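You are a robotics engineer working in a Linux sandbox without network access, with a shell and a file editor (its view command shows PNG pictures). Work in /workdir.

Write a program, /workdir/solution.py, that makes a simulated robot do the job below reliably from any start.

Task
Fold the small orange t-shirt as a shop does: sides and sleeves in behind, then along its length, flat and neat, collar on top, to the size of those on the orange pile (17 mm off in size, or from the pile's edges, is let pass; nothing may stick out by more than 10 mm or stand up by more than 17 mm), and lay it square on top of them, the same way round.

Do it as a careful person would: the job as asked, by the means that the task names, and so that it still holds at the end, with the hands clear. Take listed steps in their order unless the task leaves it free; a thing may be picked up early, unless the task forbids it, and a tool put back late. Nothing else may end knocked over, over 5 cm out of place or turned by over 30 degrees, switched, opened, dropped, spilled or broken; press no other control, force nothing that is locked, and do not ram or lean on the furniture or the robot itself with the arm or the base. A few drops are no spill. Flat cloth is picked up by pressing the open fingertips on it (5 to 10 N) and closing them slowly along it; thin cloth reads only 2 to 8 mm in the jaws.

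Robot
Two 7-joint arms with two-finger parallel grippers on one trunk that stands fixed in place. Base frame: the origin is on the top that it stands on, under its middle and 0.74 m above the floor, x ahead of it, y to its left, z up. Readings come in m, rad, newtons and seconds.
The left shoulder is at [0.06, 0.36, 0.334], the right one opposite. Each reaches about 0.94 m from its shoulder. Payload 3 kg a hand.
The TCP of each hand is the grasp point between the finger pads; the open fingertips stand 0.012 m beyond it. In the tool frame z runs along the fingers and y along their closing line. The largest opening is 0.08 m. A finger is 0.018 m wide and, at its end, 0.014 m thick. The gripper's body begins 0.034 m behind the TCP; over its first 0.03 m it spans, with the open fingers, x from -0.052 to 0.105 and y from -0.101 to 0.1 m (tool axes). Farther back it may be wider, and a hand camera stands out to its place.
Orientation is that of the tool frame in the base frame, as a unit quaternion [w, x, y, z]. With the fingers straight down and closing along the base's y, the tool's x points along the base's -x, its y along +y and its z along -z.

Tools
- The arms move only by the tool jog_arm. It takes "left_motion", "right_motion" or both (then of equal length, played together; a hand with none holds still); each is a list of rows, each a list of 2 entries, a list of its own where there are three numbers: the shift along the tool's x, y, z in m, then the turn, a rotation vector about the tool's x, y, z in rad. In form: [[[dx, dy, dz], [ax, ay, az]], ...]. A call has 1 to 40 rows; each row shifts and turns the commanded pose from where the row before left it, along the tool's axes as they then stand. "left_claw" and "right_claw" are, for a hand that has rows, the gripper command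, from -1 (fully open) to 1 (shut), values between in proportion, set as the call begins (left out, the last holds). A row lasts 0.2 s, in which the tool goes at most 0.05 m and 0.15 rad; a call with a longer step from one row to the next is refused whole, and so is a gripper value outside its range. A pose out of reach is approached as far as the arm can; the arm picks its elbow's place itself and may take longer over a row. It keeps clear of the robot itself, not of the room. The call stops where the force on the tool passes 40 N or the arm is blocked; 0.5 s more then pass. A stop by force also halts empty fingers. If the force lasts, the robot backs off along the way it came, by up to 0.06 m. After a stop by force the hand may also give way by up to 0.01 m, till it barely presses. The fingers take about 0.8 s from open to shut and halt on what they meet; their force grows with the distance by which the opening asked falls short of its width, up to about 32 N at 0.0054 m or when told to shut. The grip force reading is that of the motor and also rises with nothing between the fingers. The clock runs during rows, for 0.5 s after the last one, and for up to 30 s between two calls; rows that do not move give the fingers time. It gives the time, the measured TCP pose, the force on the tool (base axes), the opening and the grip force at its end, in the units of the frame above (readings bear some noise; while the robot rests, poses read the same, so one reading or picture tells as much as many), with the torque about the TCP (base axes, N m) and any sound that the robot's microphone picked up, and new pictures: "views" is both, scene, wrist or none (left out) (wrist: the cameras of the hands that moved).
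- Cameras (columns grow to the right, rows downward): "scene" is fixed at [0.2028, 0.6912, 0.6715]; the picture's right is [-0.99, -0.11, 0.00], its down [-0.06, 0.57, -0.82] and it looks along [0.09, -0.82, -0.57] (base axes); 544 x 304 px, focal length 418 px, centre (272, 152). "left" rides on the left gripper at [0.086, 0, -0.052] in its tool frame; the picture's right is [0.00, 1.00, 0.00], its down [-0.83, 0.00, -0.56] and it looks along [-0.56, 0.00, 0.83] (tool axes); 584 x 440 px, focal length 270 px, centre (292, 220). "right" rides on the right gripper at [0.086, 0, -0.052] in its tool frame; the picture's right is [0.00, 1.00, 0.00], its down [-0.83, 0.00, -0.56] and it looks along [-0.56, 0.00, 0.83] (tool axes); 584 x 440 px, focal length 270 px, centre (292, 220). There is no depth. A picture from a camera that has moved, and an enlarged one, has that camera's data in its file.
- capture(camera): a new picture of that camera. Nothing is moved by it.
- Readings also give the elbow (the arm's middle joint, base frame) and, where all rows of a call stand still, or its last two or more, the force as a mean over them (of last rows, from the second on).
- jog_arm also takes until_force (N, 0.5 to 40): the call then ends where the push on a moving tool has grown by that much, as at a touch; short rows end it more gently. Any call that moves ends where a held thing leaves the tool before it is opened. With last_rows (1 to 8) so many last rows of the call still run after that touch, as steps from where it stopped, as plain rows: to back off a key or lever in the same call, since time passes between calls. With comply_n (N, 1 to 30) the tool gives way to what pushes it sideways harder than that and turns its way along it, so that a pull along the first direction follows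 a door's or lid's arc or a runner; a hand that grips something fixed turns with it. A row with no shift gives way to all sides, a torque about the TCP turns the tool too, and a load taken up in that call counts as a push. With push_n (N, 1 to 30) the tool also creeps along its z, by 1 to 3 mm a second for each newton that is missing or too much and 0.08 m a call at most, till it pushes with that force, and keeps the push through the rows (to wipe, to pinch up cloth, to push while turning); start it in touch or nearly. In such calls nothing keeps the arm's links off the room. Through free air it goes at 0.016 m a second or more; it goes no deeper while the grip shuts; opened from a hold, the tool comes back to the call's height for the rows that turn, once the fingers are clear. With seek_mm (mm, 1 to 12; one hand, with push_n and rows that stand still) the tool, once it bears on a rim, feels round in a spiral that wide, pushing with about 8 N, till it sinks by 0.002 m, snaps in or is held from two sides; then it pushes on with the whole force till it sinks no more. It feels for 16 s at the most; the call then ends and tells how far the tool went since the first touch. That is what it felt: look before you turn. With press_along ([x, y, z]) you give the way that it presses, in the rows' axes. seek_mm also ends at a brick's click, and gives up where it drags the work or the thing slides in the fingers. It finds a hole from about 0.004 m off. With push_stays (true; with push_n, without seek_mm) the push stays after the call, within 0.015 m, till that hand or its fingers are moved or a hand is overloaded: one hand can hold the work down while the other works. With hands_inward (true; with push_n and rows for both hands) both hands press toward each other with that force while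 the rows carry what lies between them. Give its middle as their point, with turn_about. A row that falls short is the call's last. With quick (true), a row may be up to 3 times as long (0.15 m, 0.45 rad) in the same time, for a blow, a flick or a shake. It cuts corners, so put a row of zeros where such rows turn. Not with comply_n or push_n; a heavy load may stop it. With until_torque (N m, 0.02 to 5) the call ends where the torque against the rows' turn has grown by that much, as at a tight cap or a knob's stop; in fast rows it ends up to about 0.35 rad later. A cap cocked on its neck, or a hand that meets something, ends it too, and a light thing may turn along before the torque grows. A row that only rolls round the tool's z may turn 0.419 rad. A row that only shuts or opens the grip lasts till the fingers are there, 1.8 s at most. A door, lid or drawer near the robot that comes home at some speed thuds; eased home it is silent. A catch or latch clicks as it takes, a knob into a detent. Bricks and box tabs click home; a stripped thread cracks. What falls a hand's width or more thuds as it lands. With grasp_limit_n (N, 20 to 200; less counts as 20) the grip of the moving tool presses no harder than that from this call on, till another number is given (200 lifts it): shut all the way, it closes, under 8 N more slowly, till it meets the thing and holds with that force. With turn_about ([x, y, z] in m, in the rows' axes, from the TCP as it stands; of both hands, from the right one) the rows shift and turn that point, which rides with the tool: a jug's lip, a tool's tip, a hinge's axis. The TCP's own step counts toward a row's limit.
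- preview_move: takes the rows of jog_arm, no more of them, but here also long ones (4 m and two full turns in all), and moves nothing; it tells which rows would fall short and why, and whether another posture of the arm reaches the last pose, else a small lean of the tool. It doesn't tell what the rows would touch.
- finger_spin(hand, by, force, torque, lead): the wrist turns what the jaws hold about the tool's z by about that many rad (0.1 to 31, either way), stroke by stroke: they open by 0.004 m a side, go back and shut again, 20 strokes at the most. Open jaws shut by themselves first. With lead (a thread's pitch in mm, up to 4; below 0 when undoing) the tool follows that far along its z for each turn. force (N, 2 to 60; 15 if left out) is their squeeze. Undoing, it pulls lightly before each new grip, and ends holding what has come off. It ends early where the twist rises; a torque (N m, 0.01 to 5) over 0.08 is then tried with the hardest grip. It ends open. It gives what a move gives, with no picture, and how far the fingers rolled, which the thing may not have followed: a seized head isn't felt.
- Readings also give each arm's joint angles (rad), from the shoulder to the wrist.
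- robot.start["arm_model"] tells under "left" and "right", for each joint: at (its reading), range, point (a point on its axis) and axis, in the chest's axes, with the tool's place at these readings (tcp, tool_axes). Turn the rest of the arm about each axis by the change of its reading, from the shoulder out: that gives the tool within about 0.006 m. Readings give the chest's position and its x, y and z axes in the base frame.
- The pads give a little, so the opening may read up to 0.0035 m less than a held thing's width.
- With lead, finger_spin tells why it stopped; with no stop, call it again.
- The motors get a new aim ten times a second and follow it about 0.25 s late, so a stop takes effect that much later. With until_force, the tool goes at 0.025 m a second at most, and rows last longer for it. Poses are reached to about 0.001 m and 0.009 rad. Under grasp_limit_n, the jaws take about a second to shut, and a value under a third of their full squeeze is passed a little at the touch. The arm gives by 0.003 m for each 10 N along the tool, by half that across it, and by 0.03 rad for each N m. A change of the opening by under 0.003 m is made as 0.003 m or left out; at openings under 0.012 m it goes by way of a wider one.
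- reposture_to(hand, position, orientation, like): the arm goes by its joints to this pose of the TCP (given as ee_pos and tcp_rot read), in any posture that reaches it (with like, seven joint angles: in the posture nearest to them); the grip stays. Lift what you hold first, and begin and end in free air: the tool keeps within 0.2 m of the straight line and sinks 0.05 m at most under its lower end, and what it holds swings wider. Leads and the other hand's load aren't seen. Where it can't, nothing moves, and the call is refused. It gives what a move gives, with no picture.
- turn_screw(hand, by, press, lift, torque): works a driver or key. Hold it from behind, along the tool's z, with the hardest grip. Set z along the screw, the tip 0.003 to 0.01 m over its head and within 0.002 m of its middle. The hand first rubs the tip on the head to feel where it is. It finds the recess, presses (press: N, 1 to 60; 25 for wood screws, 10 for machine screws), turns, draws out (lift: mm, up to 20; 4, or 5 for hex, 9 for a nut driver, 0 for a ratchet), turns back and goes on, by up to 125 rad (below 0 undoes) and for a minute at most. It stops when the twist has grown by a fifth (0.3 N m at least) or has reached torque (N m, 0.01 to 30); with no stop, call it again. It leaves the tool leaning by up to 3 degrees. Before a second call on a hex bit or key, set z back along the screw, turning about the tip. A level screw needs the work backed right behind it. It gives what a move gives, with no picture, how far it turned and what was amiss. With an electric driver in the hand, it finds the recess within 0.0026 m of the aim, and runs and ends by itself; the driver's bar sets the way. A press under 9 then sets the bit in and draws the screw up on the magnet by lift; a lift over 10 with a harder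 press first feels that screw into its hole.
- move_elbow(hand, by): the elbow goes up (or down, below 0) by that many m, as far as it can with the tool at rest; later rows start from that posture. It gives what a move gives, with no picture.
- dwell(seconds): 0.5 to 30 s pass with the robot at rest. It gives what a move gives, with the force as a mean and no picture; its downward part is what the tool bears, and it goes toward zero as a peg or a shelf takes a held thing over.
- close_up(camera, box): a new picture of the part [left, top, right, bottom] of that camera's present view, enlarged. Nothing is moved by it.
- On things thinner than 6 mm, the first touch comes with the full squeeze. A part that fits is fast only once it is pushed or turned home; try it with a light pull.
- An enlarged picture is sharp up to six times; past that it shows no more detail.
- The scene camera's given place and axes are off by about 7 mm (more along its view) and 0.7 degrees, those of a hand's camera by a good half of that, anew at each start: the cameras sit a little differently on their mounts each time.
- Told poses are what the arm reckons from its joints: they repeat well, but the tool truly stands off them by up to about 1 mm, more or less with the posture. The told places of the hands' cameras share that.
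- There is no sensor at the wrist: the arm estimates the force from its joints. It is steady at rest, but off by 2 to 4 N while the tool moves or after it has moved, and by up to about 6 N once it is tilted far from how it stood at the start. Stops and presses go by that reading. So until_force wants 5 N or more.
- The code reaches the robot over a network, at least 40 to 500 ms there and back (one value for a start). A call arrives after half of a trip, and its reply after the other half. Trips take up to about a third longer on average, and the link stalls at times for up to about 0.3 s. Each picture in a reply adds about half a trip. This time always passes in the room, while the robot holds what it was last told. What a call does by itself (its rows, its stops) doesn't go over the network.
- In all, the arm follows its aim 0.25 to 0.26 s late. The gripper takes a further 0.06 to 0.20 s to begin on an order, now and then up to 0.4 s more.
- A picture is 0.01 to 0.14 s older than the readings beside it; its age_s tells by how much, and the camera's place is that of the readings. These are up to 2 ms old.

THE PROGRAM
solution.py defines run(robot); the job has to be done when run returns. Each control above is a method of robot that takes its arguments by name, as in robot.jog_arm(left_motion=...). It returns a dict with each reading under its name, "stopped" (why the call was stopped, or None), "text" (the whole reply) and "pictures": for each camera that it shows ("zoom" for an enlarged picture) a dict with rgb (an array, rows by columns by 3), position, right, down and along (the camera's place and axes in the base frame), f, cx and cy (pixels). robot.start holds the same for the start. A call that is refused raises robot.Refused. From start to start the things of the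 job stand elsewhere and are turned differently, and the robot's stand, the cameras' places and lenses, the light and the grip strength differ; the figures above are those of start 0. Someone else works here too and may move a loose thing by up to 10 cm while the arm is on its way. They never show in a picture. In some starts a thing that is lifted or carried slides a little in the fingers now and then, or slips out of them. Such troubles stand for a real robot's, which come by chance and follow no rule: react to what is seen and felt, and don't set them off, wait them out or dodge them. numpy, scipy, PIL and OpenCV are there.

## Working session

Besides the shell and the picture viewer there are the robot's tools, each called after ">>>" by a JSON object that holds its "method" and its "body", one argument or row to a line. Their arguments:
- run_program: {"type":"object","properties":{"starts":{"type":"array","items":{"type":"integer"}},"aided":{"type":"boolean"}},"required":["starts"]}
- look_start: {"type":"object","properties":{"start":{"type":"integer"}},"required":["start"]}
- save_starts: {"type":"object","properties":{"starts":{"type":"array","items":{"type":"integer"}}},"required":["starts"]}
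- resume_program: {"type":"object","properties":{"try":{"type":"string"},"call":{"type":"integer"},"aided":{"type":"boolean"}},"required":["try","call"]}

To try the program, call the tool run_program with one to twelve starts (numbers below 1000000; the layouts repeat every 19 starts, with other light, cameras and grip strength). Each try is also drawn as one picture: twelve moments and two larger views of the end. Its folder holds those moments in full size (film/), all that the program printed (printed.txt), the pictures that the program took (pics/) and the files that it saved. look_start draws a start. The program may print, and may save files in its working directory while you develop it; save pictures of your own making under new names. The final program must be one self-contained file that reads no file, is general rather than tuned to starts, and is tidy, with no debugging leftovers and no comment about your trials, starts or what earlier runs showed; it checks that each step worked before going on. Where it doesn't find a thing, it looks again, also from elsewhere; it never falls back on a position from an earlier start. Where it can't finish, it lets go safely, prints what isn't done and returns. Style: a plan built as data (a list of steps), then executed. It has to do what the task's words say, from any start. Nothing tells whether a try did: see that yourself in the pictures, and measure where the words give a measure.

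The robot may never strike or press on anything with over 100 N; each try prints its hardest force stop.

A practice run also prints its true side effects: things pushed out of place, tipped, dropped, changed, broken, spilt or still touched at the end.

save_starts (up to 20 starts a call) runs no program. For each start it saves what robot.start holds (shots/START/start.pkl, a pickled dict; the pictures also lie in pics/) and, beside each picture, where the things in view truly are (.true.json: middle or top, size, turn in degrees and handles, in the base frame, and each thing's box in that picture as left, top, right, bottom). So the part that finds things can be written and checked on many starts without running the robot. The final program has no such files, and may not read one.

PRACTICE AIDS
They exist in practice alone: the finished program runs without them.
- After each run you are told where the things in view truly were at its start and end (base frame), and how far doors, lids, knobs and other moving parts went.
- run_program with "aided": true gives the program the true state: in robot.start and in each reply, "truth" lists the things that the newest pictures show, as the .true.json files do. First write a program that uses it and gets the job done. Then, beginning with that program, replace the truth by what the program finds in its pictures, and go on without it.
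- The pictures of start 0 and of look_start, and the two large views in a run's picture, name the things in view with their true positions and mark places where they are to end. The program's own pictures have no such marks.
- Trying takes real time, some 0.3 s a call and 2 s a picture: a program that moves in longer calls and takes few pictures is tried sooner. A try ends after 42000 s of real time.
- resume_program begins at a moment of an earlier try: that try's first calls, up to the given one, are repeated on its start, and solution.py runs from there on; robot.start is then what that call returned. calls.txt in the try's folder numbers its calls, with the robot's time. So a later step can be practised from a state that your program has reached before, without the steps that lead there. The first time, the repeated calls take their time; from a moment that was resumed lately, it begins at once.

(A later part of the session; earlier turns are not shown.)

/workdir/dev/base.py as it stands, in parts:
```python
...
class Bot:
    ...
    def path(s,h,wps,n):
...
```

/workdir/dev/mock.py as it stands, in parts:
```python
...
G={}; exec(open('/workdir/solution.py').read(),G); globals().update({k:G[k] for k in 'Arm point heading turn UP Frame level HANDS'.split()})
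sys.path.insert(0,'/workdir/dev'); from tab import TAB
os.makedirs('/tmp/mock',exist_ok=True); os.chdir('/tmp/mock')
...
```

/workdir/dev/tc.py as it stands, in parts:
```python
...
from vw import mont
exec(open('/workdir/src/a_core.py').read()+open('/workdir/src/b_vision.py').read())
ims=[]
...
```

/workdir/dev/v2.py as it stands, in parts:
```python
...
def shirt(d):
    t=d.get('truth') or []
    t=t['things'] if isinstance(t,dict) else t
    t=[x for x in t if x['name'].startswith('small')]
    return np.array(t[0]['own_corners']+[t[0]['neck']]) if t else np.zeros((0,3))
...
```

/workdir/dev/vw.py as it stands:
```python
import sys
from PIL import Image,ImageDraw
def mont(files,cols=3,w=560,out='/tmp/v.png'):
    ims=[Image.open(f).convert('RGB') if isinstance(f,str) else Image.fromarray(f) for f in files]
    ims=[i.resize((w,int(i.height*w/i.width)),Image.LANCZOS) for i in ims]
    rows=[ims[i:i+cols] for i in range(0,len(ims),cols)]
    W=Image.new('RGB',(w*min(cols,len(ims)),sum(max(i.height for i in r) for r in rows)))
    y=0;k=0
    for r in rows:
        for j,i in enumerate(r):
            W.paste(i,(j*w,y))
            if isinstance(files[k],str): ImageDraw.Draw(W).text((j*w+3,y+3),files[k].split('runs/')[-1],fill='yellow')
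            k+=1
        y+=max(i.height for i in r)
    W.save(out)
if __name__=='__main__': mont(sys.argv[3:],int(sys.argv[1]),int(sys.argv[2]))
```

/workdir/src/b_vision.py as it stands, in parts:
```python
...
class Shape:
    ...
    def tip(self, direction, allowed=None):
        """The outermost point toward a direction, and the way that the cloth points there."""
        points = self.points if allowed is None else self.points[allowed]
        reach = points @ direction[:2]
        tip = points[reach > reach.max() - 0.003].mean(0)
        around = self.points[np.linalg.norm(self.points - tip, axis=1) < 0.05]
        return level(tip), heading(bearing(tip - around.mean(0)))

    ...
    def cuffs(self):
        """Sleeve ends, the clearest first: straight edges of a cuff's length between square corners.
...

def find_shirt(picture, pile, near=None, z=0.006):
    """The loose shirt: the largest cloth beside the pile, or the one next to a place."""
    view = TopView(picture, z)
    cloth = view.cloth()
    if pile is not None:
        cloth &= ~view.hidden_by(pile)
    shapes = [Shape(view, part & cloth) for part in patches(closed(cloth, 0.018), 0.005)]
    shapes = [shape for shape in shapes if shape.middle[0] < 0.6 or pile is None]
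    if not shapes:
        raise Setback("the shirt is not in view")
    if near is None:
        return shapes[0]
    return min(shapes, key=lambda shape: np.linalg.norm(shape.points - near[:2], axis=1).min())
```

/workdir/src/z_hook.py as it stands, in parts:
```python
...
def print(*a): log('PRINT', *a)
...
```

View /tmp/v.png

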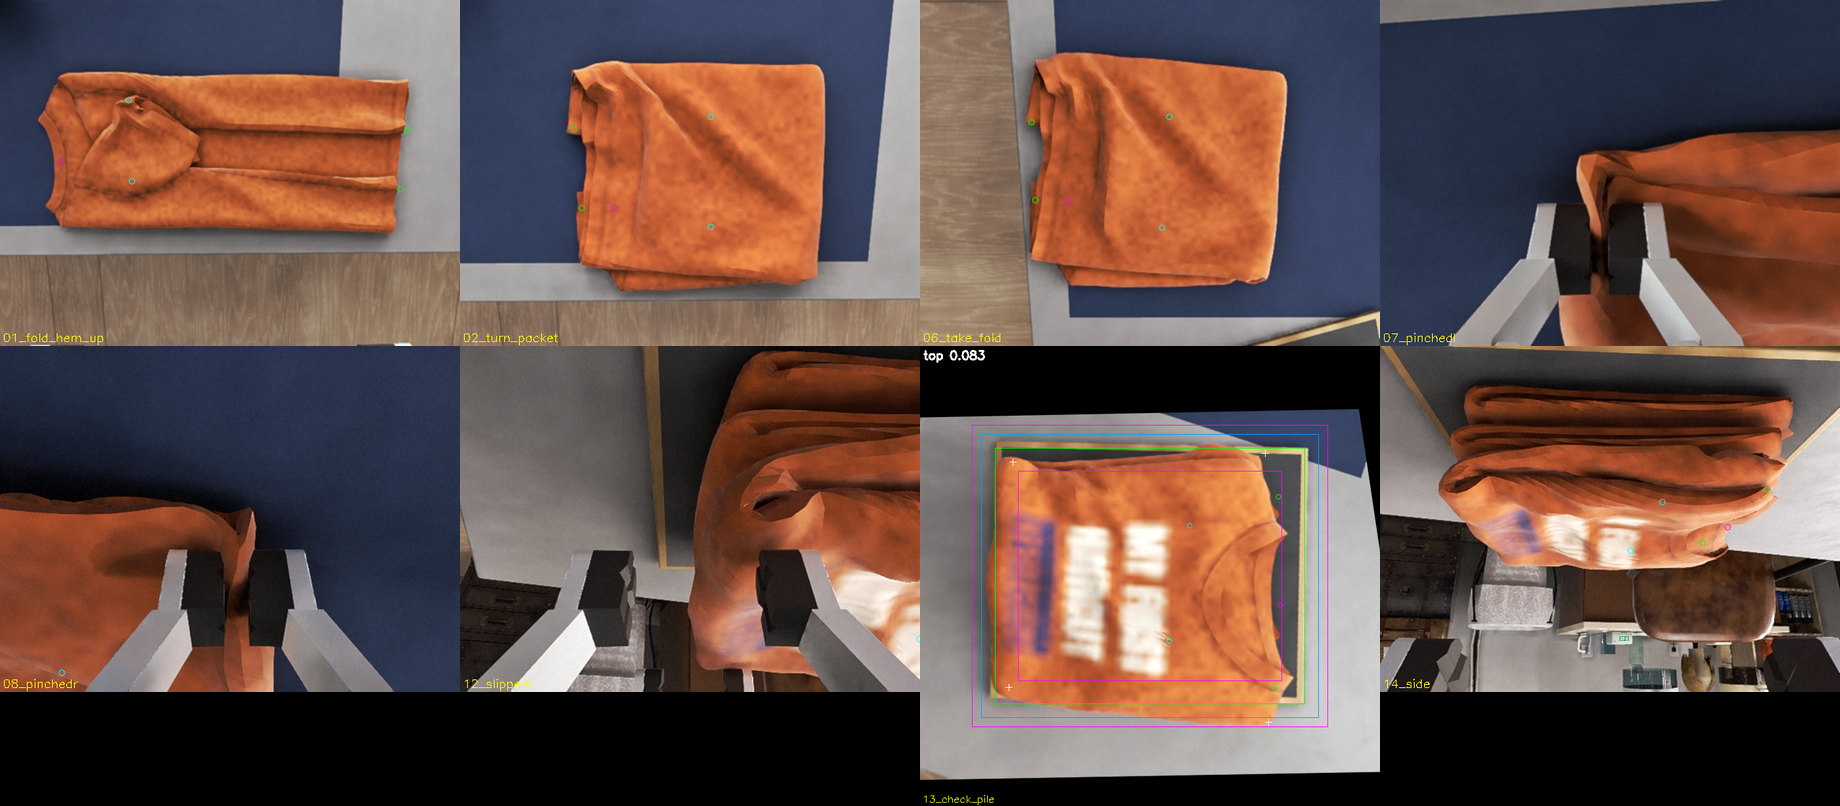

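```bash
cd /workdir; for d in 031_start0 031_start2 031_start3 031_start5 031_start15 031_start18; do echo "## $d"; grep -h "PRINT\|note\|flat \[" runs/$d/log.txt | sed 's/array//g; s/  */ /g' | cut -c1-190; done; for d in runs/032*; do echo "## $d"; grep -h "PRINT\|note" $d/log.txt | cut -c1-160; done; ls runs/031_start0 runs/031_start5 runs/031_start18 | tr '\n' ' '
```

```text
## 031_start0
PRINT Could not pick it up by a sleeve: no cloth in the right hand.
PRINT Could not take the corner of its hem: the right hand does not hold a corner.
 note 87 jog_arm ['right hand out of reach, approached as far as the arm can: row 4 (row 4: the arm would meet the other arm; short by 0.023 m and 0.035 rad)']
 note 89 jog_arm ['right hand out of reach, approached as far as the arm can: row 1 (row 1: the arm would meet the other arm; short by 0.011 m and 0.105 rad)']
 note 91 jog_arm ['right hand out of reach, approached as far as the arm can: row 1 (row 1: the arm would meet the other arm; short by 0.028 m and 0.035 rad)']
 note 92 jog_arm ['right hand out of reach, approached as far as the arm can: row 1 (row 1: the arm would meet the other arm; short by 0.025 m and 0.0 rad)']
PRINT Could not take the other sleeve: the right hand did not get to its place.
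 note 118 jog_arm ["stopped in row 22 (right hand): the force on the tool changed by as much as was asked; the commanded pose now lies on the row's line, as far along as the tool got"]
PRINT Could not take the other sleeve: the left hand does not hold the hem.
PRINT Could not take the corner of its hem: the right hand does not hold a corner.
 flat [ 0.468 -0.142 0. ] 175.1 [ 0.014 -0.122] [ 0.328 -0.249] the fold is crooked
PRINT Laying the shirt anew: the fold is crooked
## 031_start2
PRINT Could not pick it up by a sleeve: no cloth in the right hand.
PRINT Could not pick it up by a sleeve: no cloth in the right hand.
PRINT Could not take the corner of its hem: the right hand does not hold a corner.
 flat [ 0.467 -0.211 0. ] 165.9 [-0.011 -0.094] [ 0.273 -0.223] its length is off, the fold is crooked, the fold is off its line, the sleeve is not spread
PRINT Laying the shirt anew: its length is off, the fold is crooked, the fold is off its line, the sleeve is not spread
 flat [ 0.482 -0.17 0. ] 174.6 [ 0.01 -0.158] [ 0.323 -0.241] it lies face up, its length is off
PRINT Laying the shirt anew: it lies face up, its length is off
 flat [ 0.478 -0.174 0. ] 171.1 [ 0.003 -0.147] [ 0.307 -0.237] 
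 note 125 jog_arm ['stopped in row 1 (right hand): the force on the tool passed its limit at 46 N (the readings are from after the stop); the commanded pose is now the measured one']
PRINT Could not fold it along its length: the sides are folded to a width of 0.270 m.
## 031_start3
 note 44 jog_arm ['right hand out of reach, approached as far as the arm can: row 3 (row 3: the arm would meet the other arm; short by 0.014 m and 0.0 rad)']
 note 45 jog_arm ['right hand out of reach, approached as far as the arm can: row 2 (row 2: the arm would meet the other arm; short by 0.006 m and 0.0 rad)']
PRINT Could not take the other sleeve: the right hand did not get to its place.
 flat [ 0.49 -0.191 0. ] 169.5 [ 0.013 -0.153] [ 0.33 -0.241] it lies face up, the fold is crooked
PRINT Laying the shirt anew: it lies face up, the fold is crooked
 flat [ 0.483 -0.169 0. ] 172.9 [ 0.028 -0.174] [ 0.32 -0.233] its length is off, the fold is crooked, the hem's corner is tucked in
PRINT Laying the shirt anew: its length is off, the fold is crooked, the hem's corner is tucked in
 flat [ 0.487 -0.17 0. ] 171.9 [ 0.019 -0.147] [ 0.29 -0.232] it lies face up, the fold is crooked
PRINT Laying the shirt anew: it lies face up, the fold is crooked
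 flat [ 0.481 -0.165 0. ] 174.6 [ 0.033 -0.159] [ 0.343 -0.204] the fold is crooked, the hem's corner is tucked in
PRINT Laying the shirt anew: the fold is crooked, the hem's corner is tucked in
 flat [ 0.476 -0.163 0. ] 171.8 [ 0.024 -0.162] [ 0.331 -0.202] it lies face up, its length is off, the fold is crooked, the sleeve is not spread
PRINT Laying the shirt anew: it lies face up, its length is off, the fold is crooked, the sleeve is not spread
 flat [ 0.485 -0.168 0. ] 172.5 [ 0.03 -0.154] [ 0.337 -0.22 ] the fold is crooked, the hem's corner is tucked in
PRINT Laying the shirt anew: the fold is crooked, the hem's corner is tucked in
 flat [ 0.475 -0.162 0. ] 169.4 [ 0.013 -0.15 ] [ 0.319 -0.214] its length is off
PRINT Laying the shirt anew: its length is off
## 031_start5
PRINT Could not pick it up by a sleeve: no cloth in the right hand.
PRINT Could not pick it up by a sleeve: no cloth in the right hand.
PRINT Could not pick it up by a sleeve: no cloth in the right hand.
PRINT Could not pick it up by a sleeve: no cloth in the right hand.
PRINT Could not pick it up by a sleeve: no cloth in the right hand.
PRINT Could not take the corner of its hem: the right hand does not hold a corner.
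 flat [ 0.502 -0.157 0. ] 172.4 [ 0.136 -0.205] [ 0.358 -0.161] its length is off, the fold is crooked, the hem's corner is tucked in, the sleeve is not spread
PRINT Laying the shirt anew: its length is off, the fold is crooked, the hem's corner is tucked in, the sleeve is not spread
 flat [ 0.43 -0.136 0. ] 177.7 [ 0.002 -0.203] [ 0.176 -0.23 ] its length is off, the fold is crooked, the fold is off its line, the sleeve is not spread
PRINT Could not take the other side: the shirt has not opened out.
 note 166 jog_arm ["stopped in row 27 (right hand): the force on the tool changed by as much as was asked; the commanded pose now lies on the row's line, as far along as the tool got"]
PRINT Could not take the other sleeve: the left hand does not hold the hem.
PRINT Not done: take the other sleeve; lay it flat and fold one side in; take the other side; fold the other side in; fold it along its length; turn the folded shirt; bring the pile within r
## 031_start15
 note 41 jog_arm ['right hand out of reach, approached as far as the arm can: row 3 (row 3: the arm would meet the other arm; short by 0.031 m and 0.017 rad)']
 note 42 jog_arm ['right hand out of reach, approached as far as the arm can: row 2 (row 2: the arm would meet the other arm; short by 0.019 m and 0.0 rad)']
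PRINT Could not take the other sleeve: the right hand did not get to its place.
PRINT Could not pick it up by a sleeve: no cloth in the right hand.
PRINT Could not take the corner of its hem: no cloth in the left hand.
 flat [ 0.492 -0.146 0. ] 170.1 [ 0.004 -0.133] [ 0.296 -0.237] it lies face up, its length is off
PRINT Laying the shirt anew: it lies face up, its length is off
 flat [ 0.476 -0.118 0. ] 175.7 [ 0.021 -0.155] [ 0.301 -0.233] 
## 031_start18
PRINT Could not pick it up by a sleeve: no cloth in the right hand.
PRINT Could not take the corner of its hem: the right hand does not hold a corner.
 note 79 jog_arm ["stopped in row 22 (right hand): the force on the tool changed by as much as was asked; the commanded pose now lies on the row's line, as far along as the tool got"]
 note 87 jog_arm ['right hand out of reach, approached as far as the arm can: row 3 (row 3: the arm would meet the other arm; short by 0.032 m and 0.052 rad)']
 note 88 jog_arm ['right hand out of reach, approached as far as the arm can: row 2 (row 2: the arm would meet the other arm; short by 0.011 m and 0.0 rad)']
PRINT Could not take the other sleeve: the right hand did not get to its place.
 note 114 jog_arm ["stopped in row 11 (right hand): the force on the tool changed by as much as was asked; the commanded pose now lies on the row's line, as far along as the tool got"]
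PRINT Could not take the other sleeve: the left hand does not hold the hem.
 note 147 jog_arm ["stopped in row 27 (right hand): the force on the tool changed by as much as was asked; the commanded pose now lies on the row's line, as far along as the tool got"]
 note 159 jog_arm ['right hand out of reach, approached as far as the arm can: row 3 (row 3: the arm would meet the other arm; short by 0.012 m and 0.0 rad)']
PRINT Could not lay it flat and fold one side in: the left hand did not get to its place.
## runs/032_start13
## runs/032_start16
## runs/032_start2
## runs/032_start4
## runs/032_start5
## runs/032_start8
runs/031_start0: 01_survey.pkl 02_bring_into_reach.pkl 03_pick_up.pkl 04_pick_up.pkl 05_bring_into_reach.pkl 06_pick_up.pkl 07_pick_up.pkl 08_make_room.pkl 09_make_room.pkl 10_take_hem_corner.pkl 11_pick_up.pkl 12_pick_up.pkl 13_take_hem_corner.pkl 14_take_other_sleeve.pkl 15_take_other_sleeve.pkl 16_pick_up.pkl 17_pick_up.pkl 18_take_hem_corner.pkl 19_take_other_sleeve.pkl 20_pick_up.pkl 21_pick_up.pkl 22_take_hem_corner.pkl 23_pick_up.pkl 24_pick_up.pkl 25_take_hem_corner.pkl 26_take_other_sleeve.pkl 27_take_free_side.pkl calls.txt film film.png log.txt pics printed.txt solution.py states.txt  runs/031_start18: 01_survey.pkl 02_bring_into_reach.pkl 03_pick_up.pkl 04_pick_up.pkl 05_bring_into_reach.pkl 06_pick_up.pkl 07_pick_up.pkl 08_make_room.pkl 09_make_room.pkl 10_take_hem_corner.pkl 11_pick_up.pkl 12_pick_up.pkl 13_take_hem_corner.pkl 14_take_other_sleeve.pkl 15_pick_up.pkl 16_pick_up.pkl 17_take_hem_corner.pkl 18_take_other_sleeve.pkl 19_pick_up.pkl 20_pick_up.pkl 21_take_hem_corner.pkl 22_take_other_sleeve.pkl 23_pick_up.pkl 24_pick_up.pkl calls.txt film film.png log.txt pics printed.txt solution.py states.txt  runs/031_start5: 01_survey.pkl 02_bring_into_reach.pkl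 03_pick_up.pkl 04_pick_up.pkl 05_bring_into_reach.pkl 06_pick_up.pkl 07_pick_up.pkl 08_bring_into_reach.pkl 09_pick_up.pkl 10_pick_up.pkl 11_bring_into_reach.pkl 12_pick_up.pkl 13_pick_up.pkl 14_bring_into_reach.pkl 15_pick_up.pkl 16_pick_up.pkl 17_bring_into_reach.pkl 18_pick_up.pkl 19_pick_up.pkl 20_take_hem_corner.pkl 21_pick_up.pkl 22_pick_up.pkl 23_take_hem_corner.pkl 24_take_other_sleeve.pkl 25_take_free_side.pkl 26_take_free_side.pkl 27_pick_up.pkl 28_pick_up.pkl 29_take_hem_corner.pkl 30_take_other_sleeve.pkl calls.txt film film.png log.txt pics printed.txt solution.py states.txt 
```

```bash
cd /workdir/runs; python3 ../dev/v2.py 6 320 o 0.3 -0.2 0.26 0.006 031*/*take_other_sleeve.pkl 022*/*take_other_sleeve.pkl; ls 031*/*take_other_sleeve.pkl 022*/*take_other_sleeve.pkl | wc -l
```

```text
29
```

View /tmp/v.png

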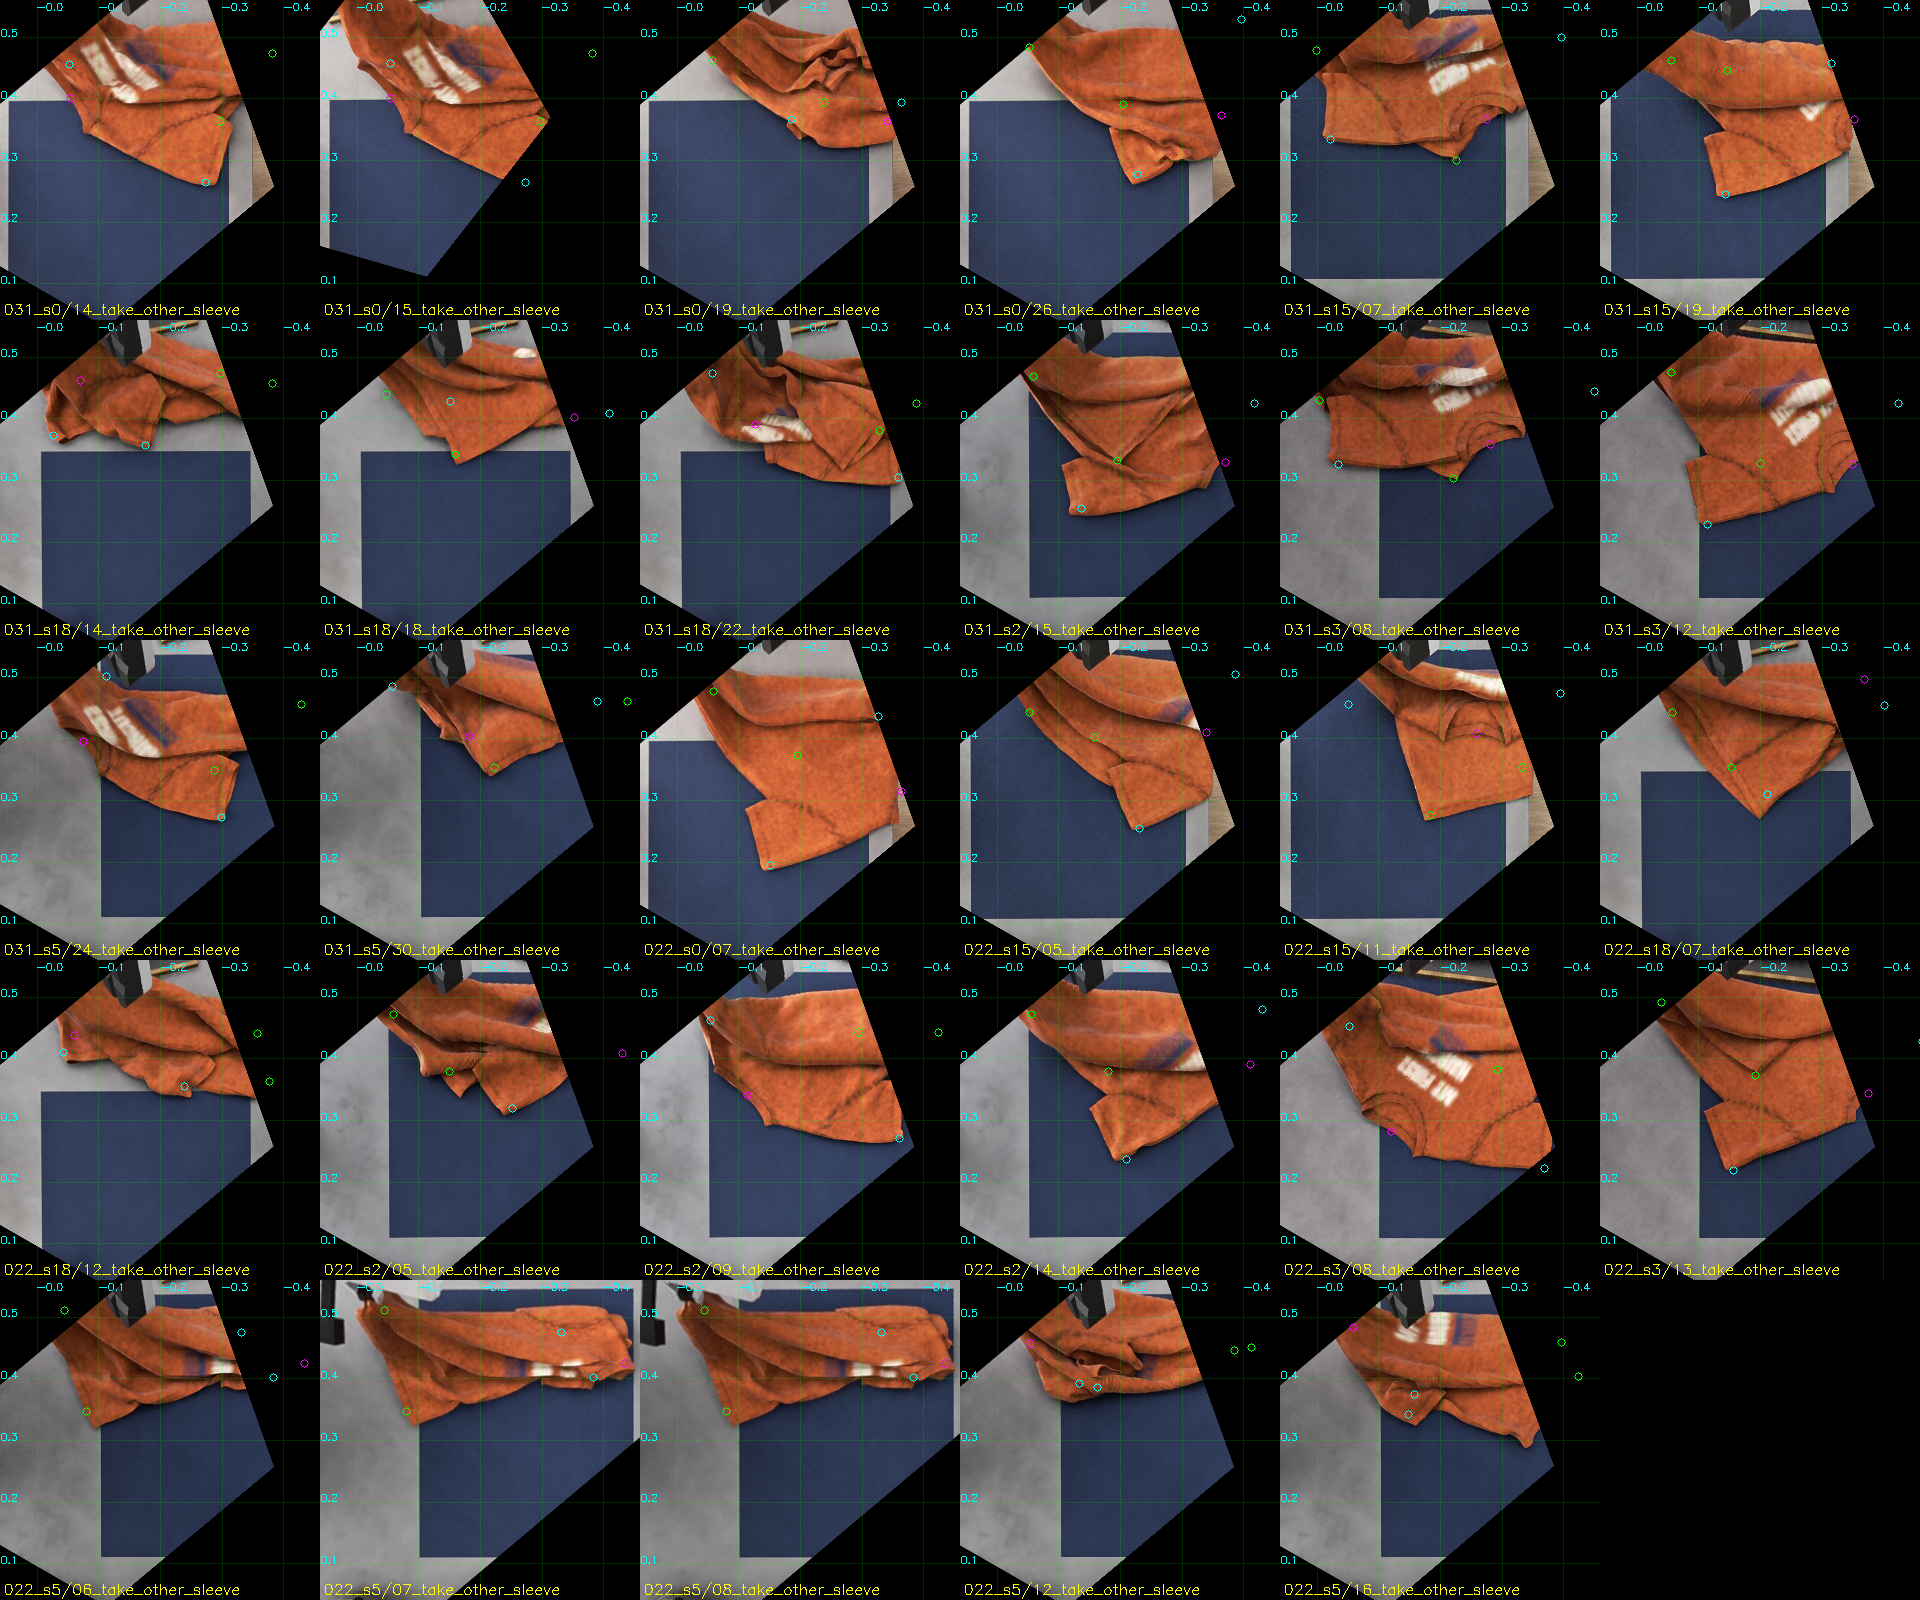

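```bash
cd /workdir; cat > dev/e16.py <<'E'
import glob,pickle,numpy as np,sys
sys.path.insert(0,'/workdir/dev'); from v2 import shirt
G={}; exec(open('/workdir/src/a_core.py').read()+open('/workdir/src/b_vision.py').read(),G)
N=['hemA','hemB','cufA','cufB','neck']
for f in sorted(sum([glob.glob(f'/workdir/runs/{p}*/*.pkl') for p in sys.argv[1:]],[])):
    if not any(k in f for k in('take_hem_corner','take_other_sleeve')): continue
    d=pickle.load(open(f,'rb')); C=shirt(d)@d['axes']
    if not len(C) or 'hands' not in d: continue
    P=G['Picture'](d['pic'],d['axes'])
    h='right' if 'hem_corner' in f else 'left'
    dist=np.linalg.norm(C-d['hands'][h],axis=1); k=dist.argmin()
    try:
        s=G['find_shirt'](P,None,G['point'](0.35,-0.2)); tip=s.tip(G['heading'](31 if h=='right' else 151))[0]
        dt=np.linalg.norm(C[:,:2]-tip[:2],axis=1)
        extra='tip %s %s %.3f span %.3f'%(tip[:2].round(2),N[dt.argmin()],dt.min(),G['span'](tip-d['hands'][h]))
        extra+=' cuffs '+' '.join('%s@%d(%.3f)'%(t[:2].round(2),G['bearing'](w),np.linalg.norm(C[2:4,:2]-t[:2],axis=1).min()) for t,w in s.cuffs())
    except Exception as e: extra=str(e)
    print(f[14:-4].replace('start','s').replace('take_',''),h[0],N[k],'%.3f'%dist[k],extra)
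E
python3 dev/e16.py 031 032
```

```text
031_s0/10_hem_corner r cufA 0.150 tip [ 0.23 -0.22] hemA 0.015 span 0.161 cuffs 
031_s0/13_hem_corner r hemA 0.023 tip [ 0.47 -0.16] cufA 0.065 span 0.396 cuffs 
031_s0/14_other_sleeve l cufA 0.088 tip [ 0.33 -0.11] neck 0.086 span 0.147 cuffs 
031_s0/15_other_sleeve l cufA 0.088 tip [ 0.33 -0.12] neck 0.098 span 0.156 cuffs [ 0.7  -0.12]@-14(0.250)
031_s0/18_hem_corner r cufA 0.152 tip [ 0.35 -0.26] hemA 0.020 span 0.254 cuffs 
031_s0/19_other_sleeve l hemA 0.009 tip [ 0.34 -0.2 ] cufB 0.028 span 0.190 cuffs [ 0.48 -0.05]@84(0.177)
031_s0/22_hem_corner r hemA 0.067 tip [ 0.33 -0.2 ] cufA 0.064 span 0.250 cuffs 
031_s0/25_hem_corner r cufA 0.071 tip [ 0.35 -0.16] hemA 0.024 span 0.293 cuffs 
031_s0/26_other_sleeve l hemA 0.038 tip [ 0.26 -0.22] cufB 0.013 span 0.261 cuffs [ 0.48 -0.05]@85(0.269)
031_s15/05_hem_corner r cufB 0.022 tip [ 0.46 -0.12] hemB 0.050 span 0.400 cuffs [ 0.19 -0.38]@-102(0.117)
031_s15/06_hem_corner r cufB 0.022 tip [ 0.45 -0.1 ] hemB 0.057 span 0.406 cuffs 
031_s15/07_other_sleeve l hemB 0.125 tip [ 0.34 -0.02] cufA 0.006 span 0.140 cuffs 
031_s15/13_hem_corner r hemB 0.032 tip [ 0.41 -0.05] cufB 0.001 span 0.402 cuffs [ 0.41 -0.05]@67(0.010)
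031_s15/14_hem_corner r hemB 0.032 tip [ 0.42 -0.04] cufB 0.001 span 0.417 cuffs [ 0.41 -0.03]@67(0.010)
031_s15/15_hem_corner r hemB 0.032 tip [ 0.42 -0.04] cufB 0.000 span 0.419 cuffs [ 0.42 -0.03]@67(0.008)
031_s15/18_hem_corner r cufB 0.015 tip [ 0.38 -0.11] hemB 0.011 span 0.344 cuffs 
031_s15/19_other_sleeve l hemB 0.009 tip [ 0.24 -0.13] cufA 0.011 span 0.238 cuffs [ 0.45 -0.02]@85(0.241) [ 0.24 -0.13]@148(0.011)
031_s18/10_hem_corner r cufA 0.141 tip [ 0.3  -0.23] hemA 0.042 span 0.234 cuffs 
031_s18/13_hem_corner r hemA 0.053 tip [ 0.33 -0.16] neck 0.054 span 0.301 cuffs [ 0.19 -0.37]@-106(0.188)
031_s18/14_other_sleeve l neck 0.070 tip [ 0.37 -0.03] cufA 0.008 span 0.107 cuffs [ 0.41 -0.32]@-114(0.159)
031_s18/17_hem_corner r cufA 0.109 tip [ 0.35 -0.18] hemA 0.051 span 0.298 cuffs 
031_s18/18_other_sleeve l hemA 0.036 tip [ 0.33 -0.16] hemB 0.012 span 0.174 cuffs [ 0.39 -0.33]@-114(0.079) [ 0.47 -0.04]@84(0.120)
031_s18/21_hem_corner r hemA 0.069 tip [ 0.32 -0.2 ] cufA 0.002 span 0.266 cuffs 
031_s18/22_other_sleeve l cufA 0.017 tip [ 0.34 -0.13] neck 0.051 span 0.149 cuffs [ 0.52 -0.1 ]@-5(0.066) [ 0.45 -0.02]@85(0.049)
031_s2/11_hem_corner r hemA 0.180 tip [ 0.28 -0.24] cufA 0.009 span 0.204 cuffs [ 0.28 -0.25]@8(0.012)
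031_s2/14_hem_corner r cufA 0.016 tip [ 0.41 -0.16] hemA 0.008 span 0.359 cuffs 
031_s2/15_other_sleeve l hemA 0.015 tip [ 0.25 -0.12] cufB 0.017 span 0.231 cuffs [ 0.47 -0.04]@84(0.239) [ 0.25 -0.12]@143(0.018)
031_s3/07_hem_corner r cufB 0.021 tip [ 0.45 -0.14] hemB 0.070 span 0.409 cuffs [ 0.19 -0.39]@-119(0.105)
031_s3/08_other_sleeve l hemB 0.133 tip [ 0.33 -0.03] cufA 0.012 span 0.142 cuffs 
031_s3/11_hem_corner r cufB 0.018 tip [ 0.45 -0.15] hemB 0.025 span 0.402 cuffs [ 0.19 -0.39]@-118(0.119)
031_s3/12_other_sleeve l hemB 0.031 tip [ 0.23 -0.1 ] cufA 0.012 span 0.241 cuffs [ 0.33 -0.35]@-115(0.114) [ 0.23 -0.1 ]@148(0.012)
031_s5/20_hem_corner r cufA 0.138 tip [ 0.26 -0.2 ] hemA 0.027 span 0.218 cuffs 
031_s5/23_hem_corner r hemA 0.039 tip [ 0.34 -0.06] cufA 0.088 span 0.375 cuffs 
031_s5/24_other_sleeve l cufA 0.082 tip [ 0.31 -0.15] neck 0.114 span 0.184 cuffs [ 0.47 -0.31]@-25(0.196) [ 0.51 -0.09]@-4(0.025) [ 0.27 -0.3 ]@-150(0.001)
031_s5/29_hem_corner r hemB 0.090 tip [ 0.31 -0.18] cufB 0.014 span 0.269 cuffs 
031_s5/30_other_sleeve l cufB 0.019 tip [ 0.34 -0.21] hemA 0.013 span 0.202 cuffs [ 0.53 -0.19]@30(0.144)
```

```bash
cd /workdir/runs; python3 ../dev/v2.py 6 300 o 0.3 -0.2 0.26 0.006 031*/*take_hem_corner.pkl
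```

```text
(no output)
```

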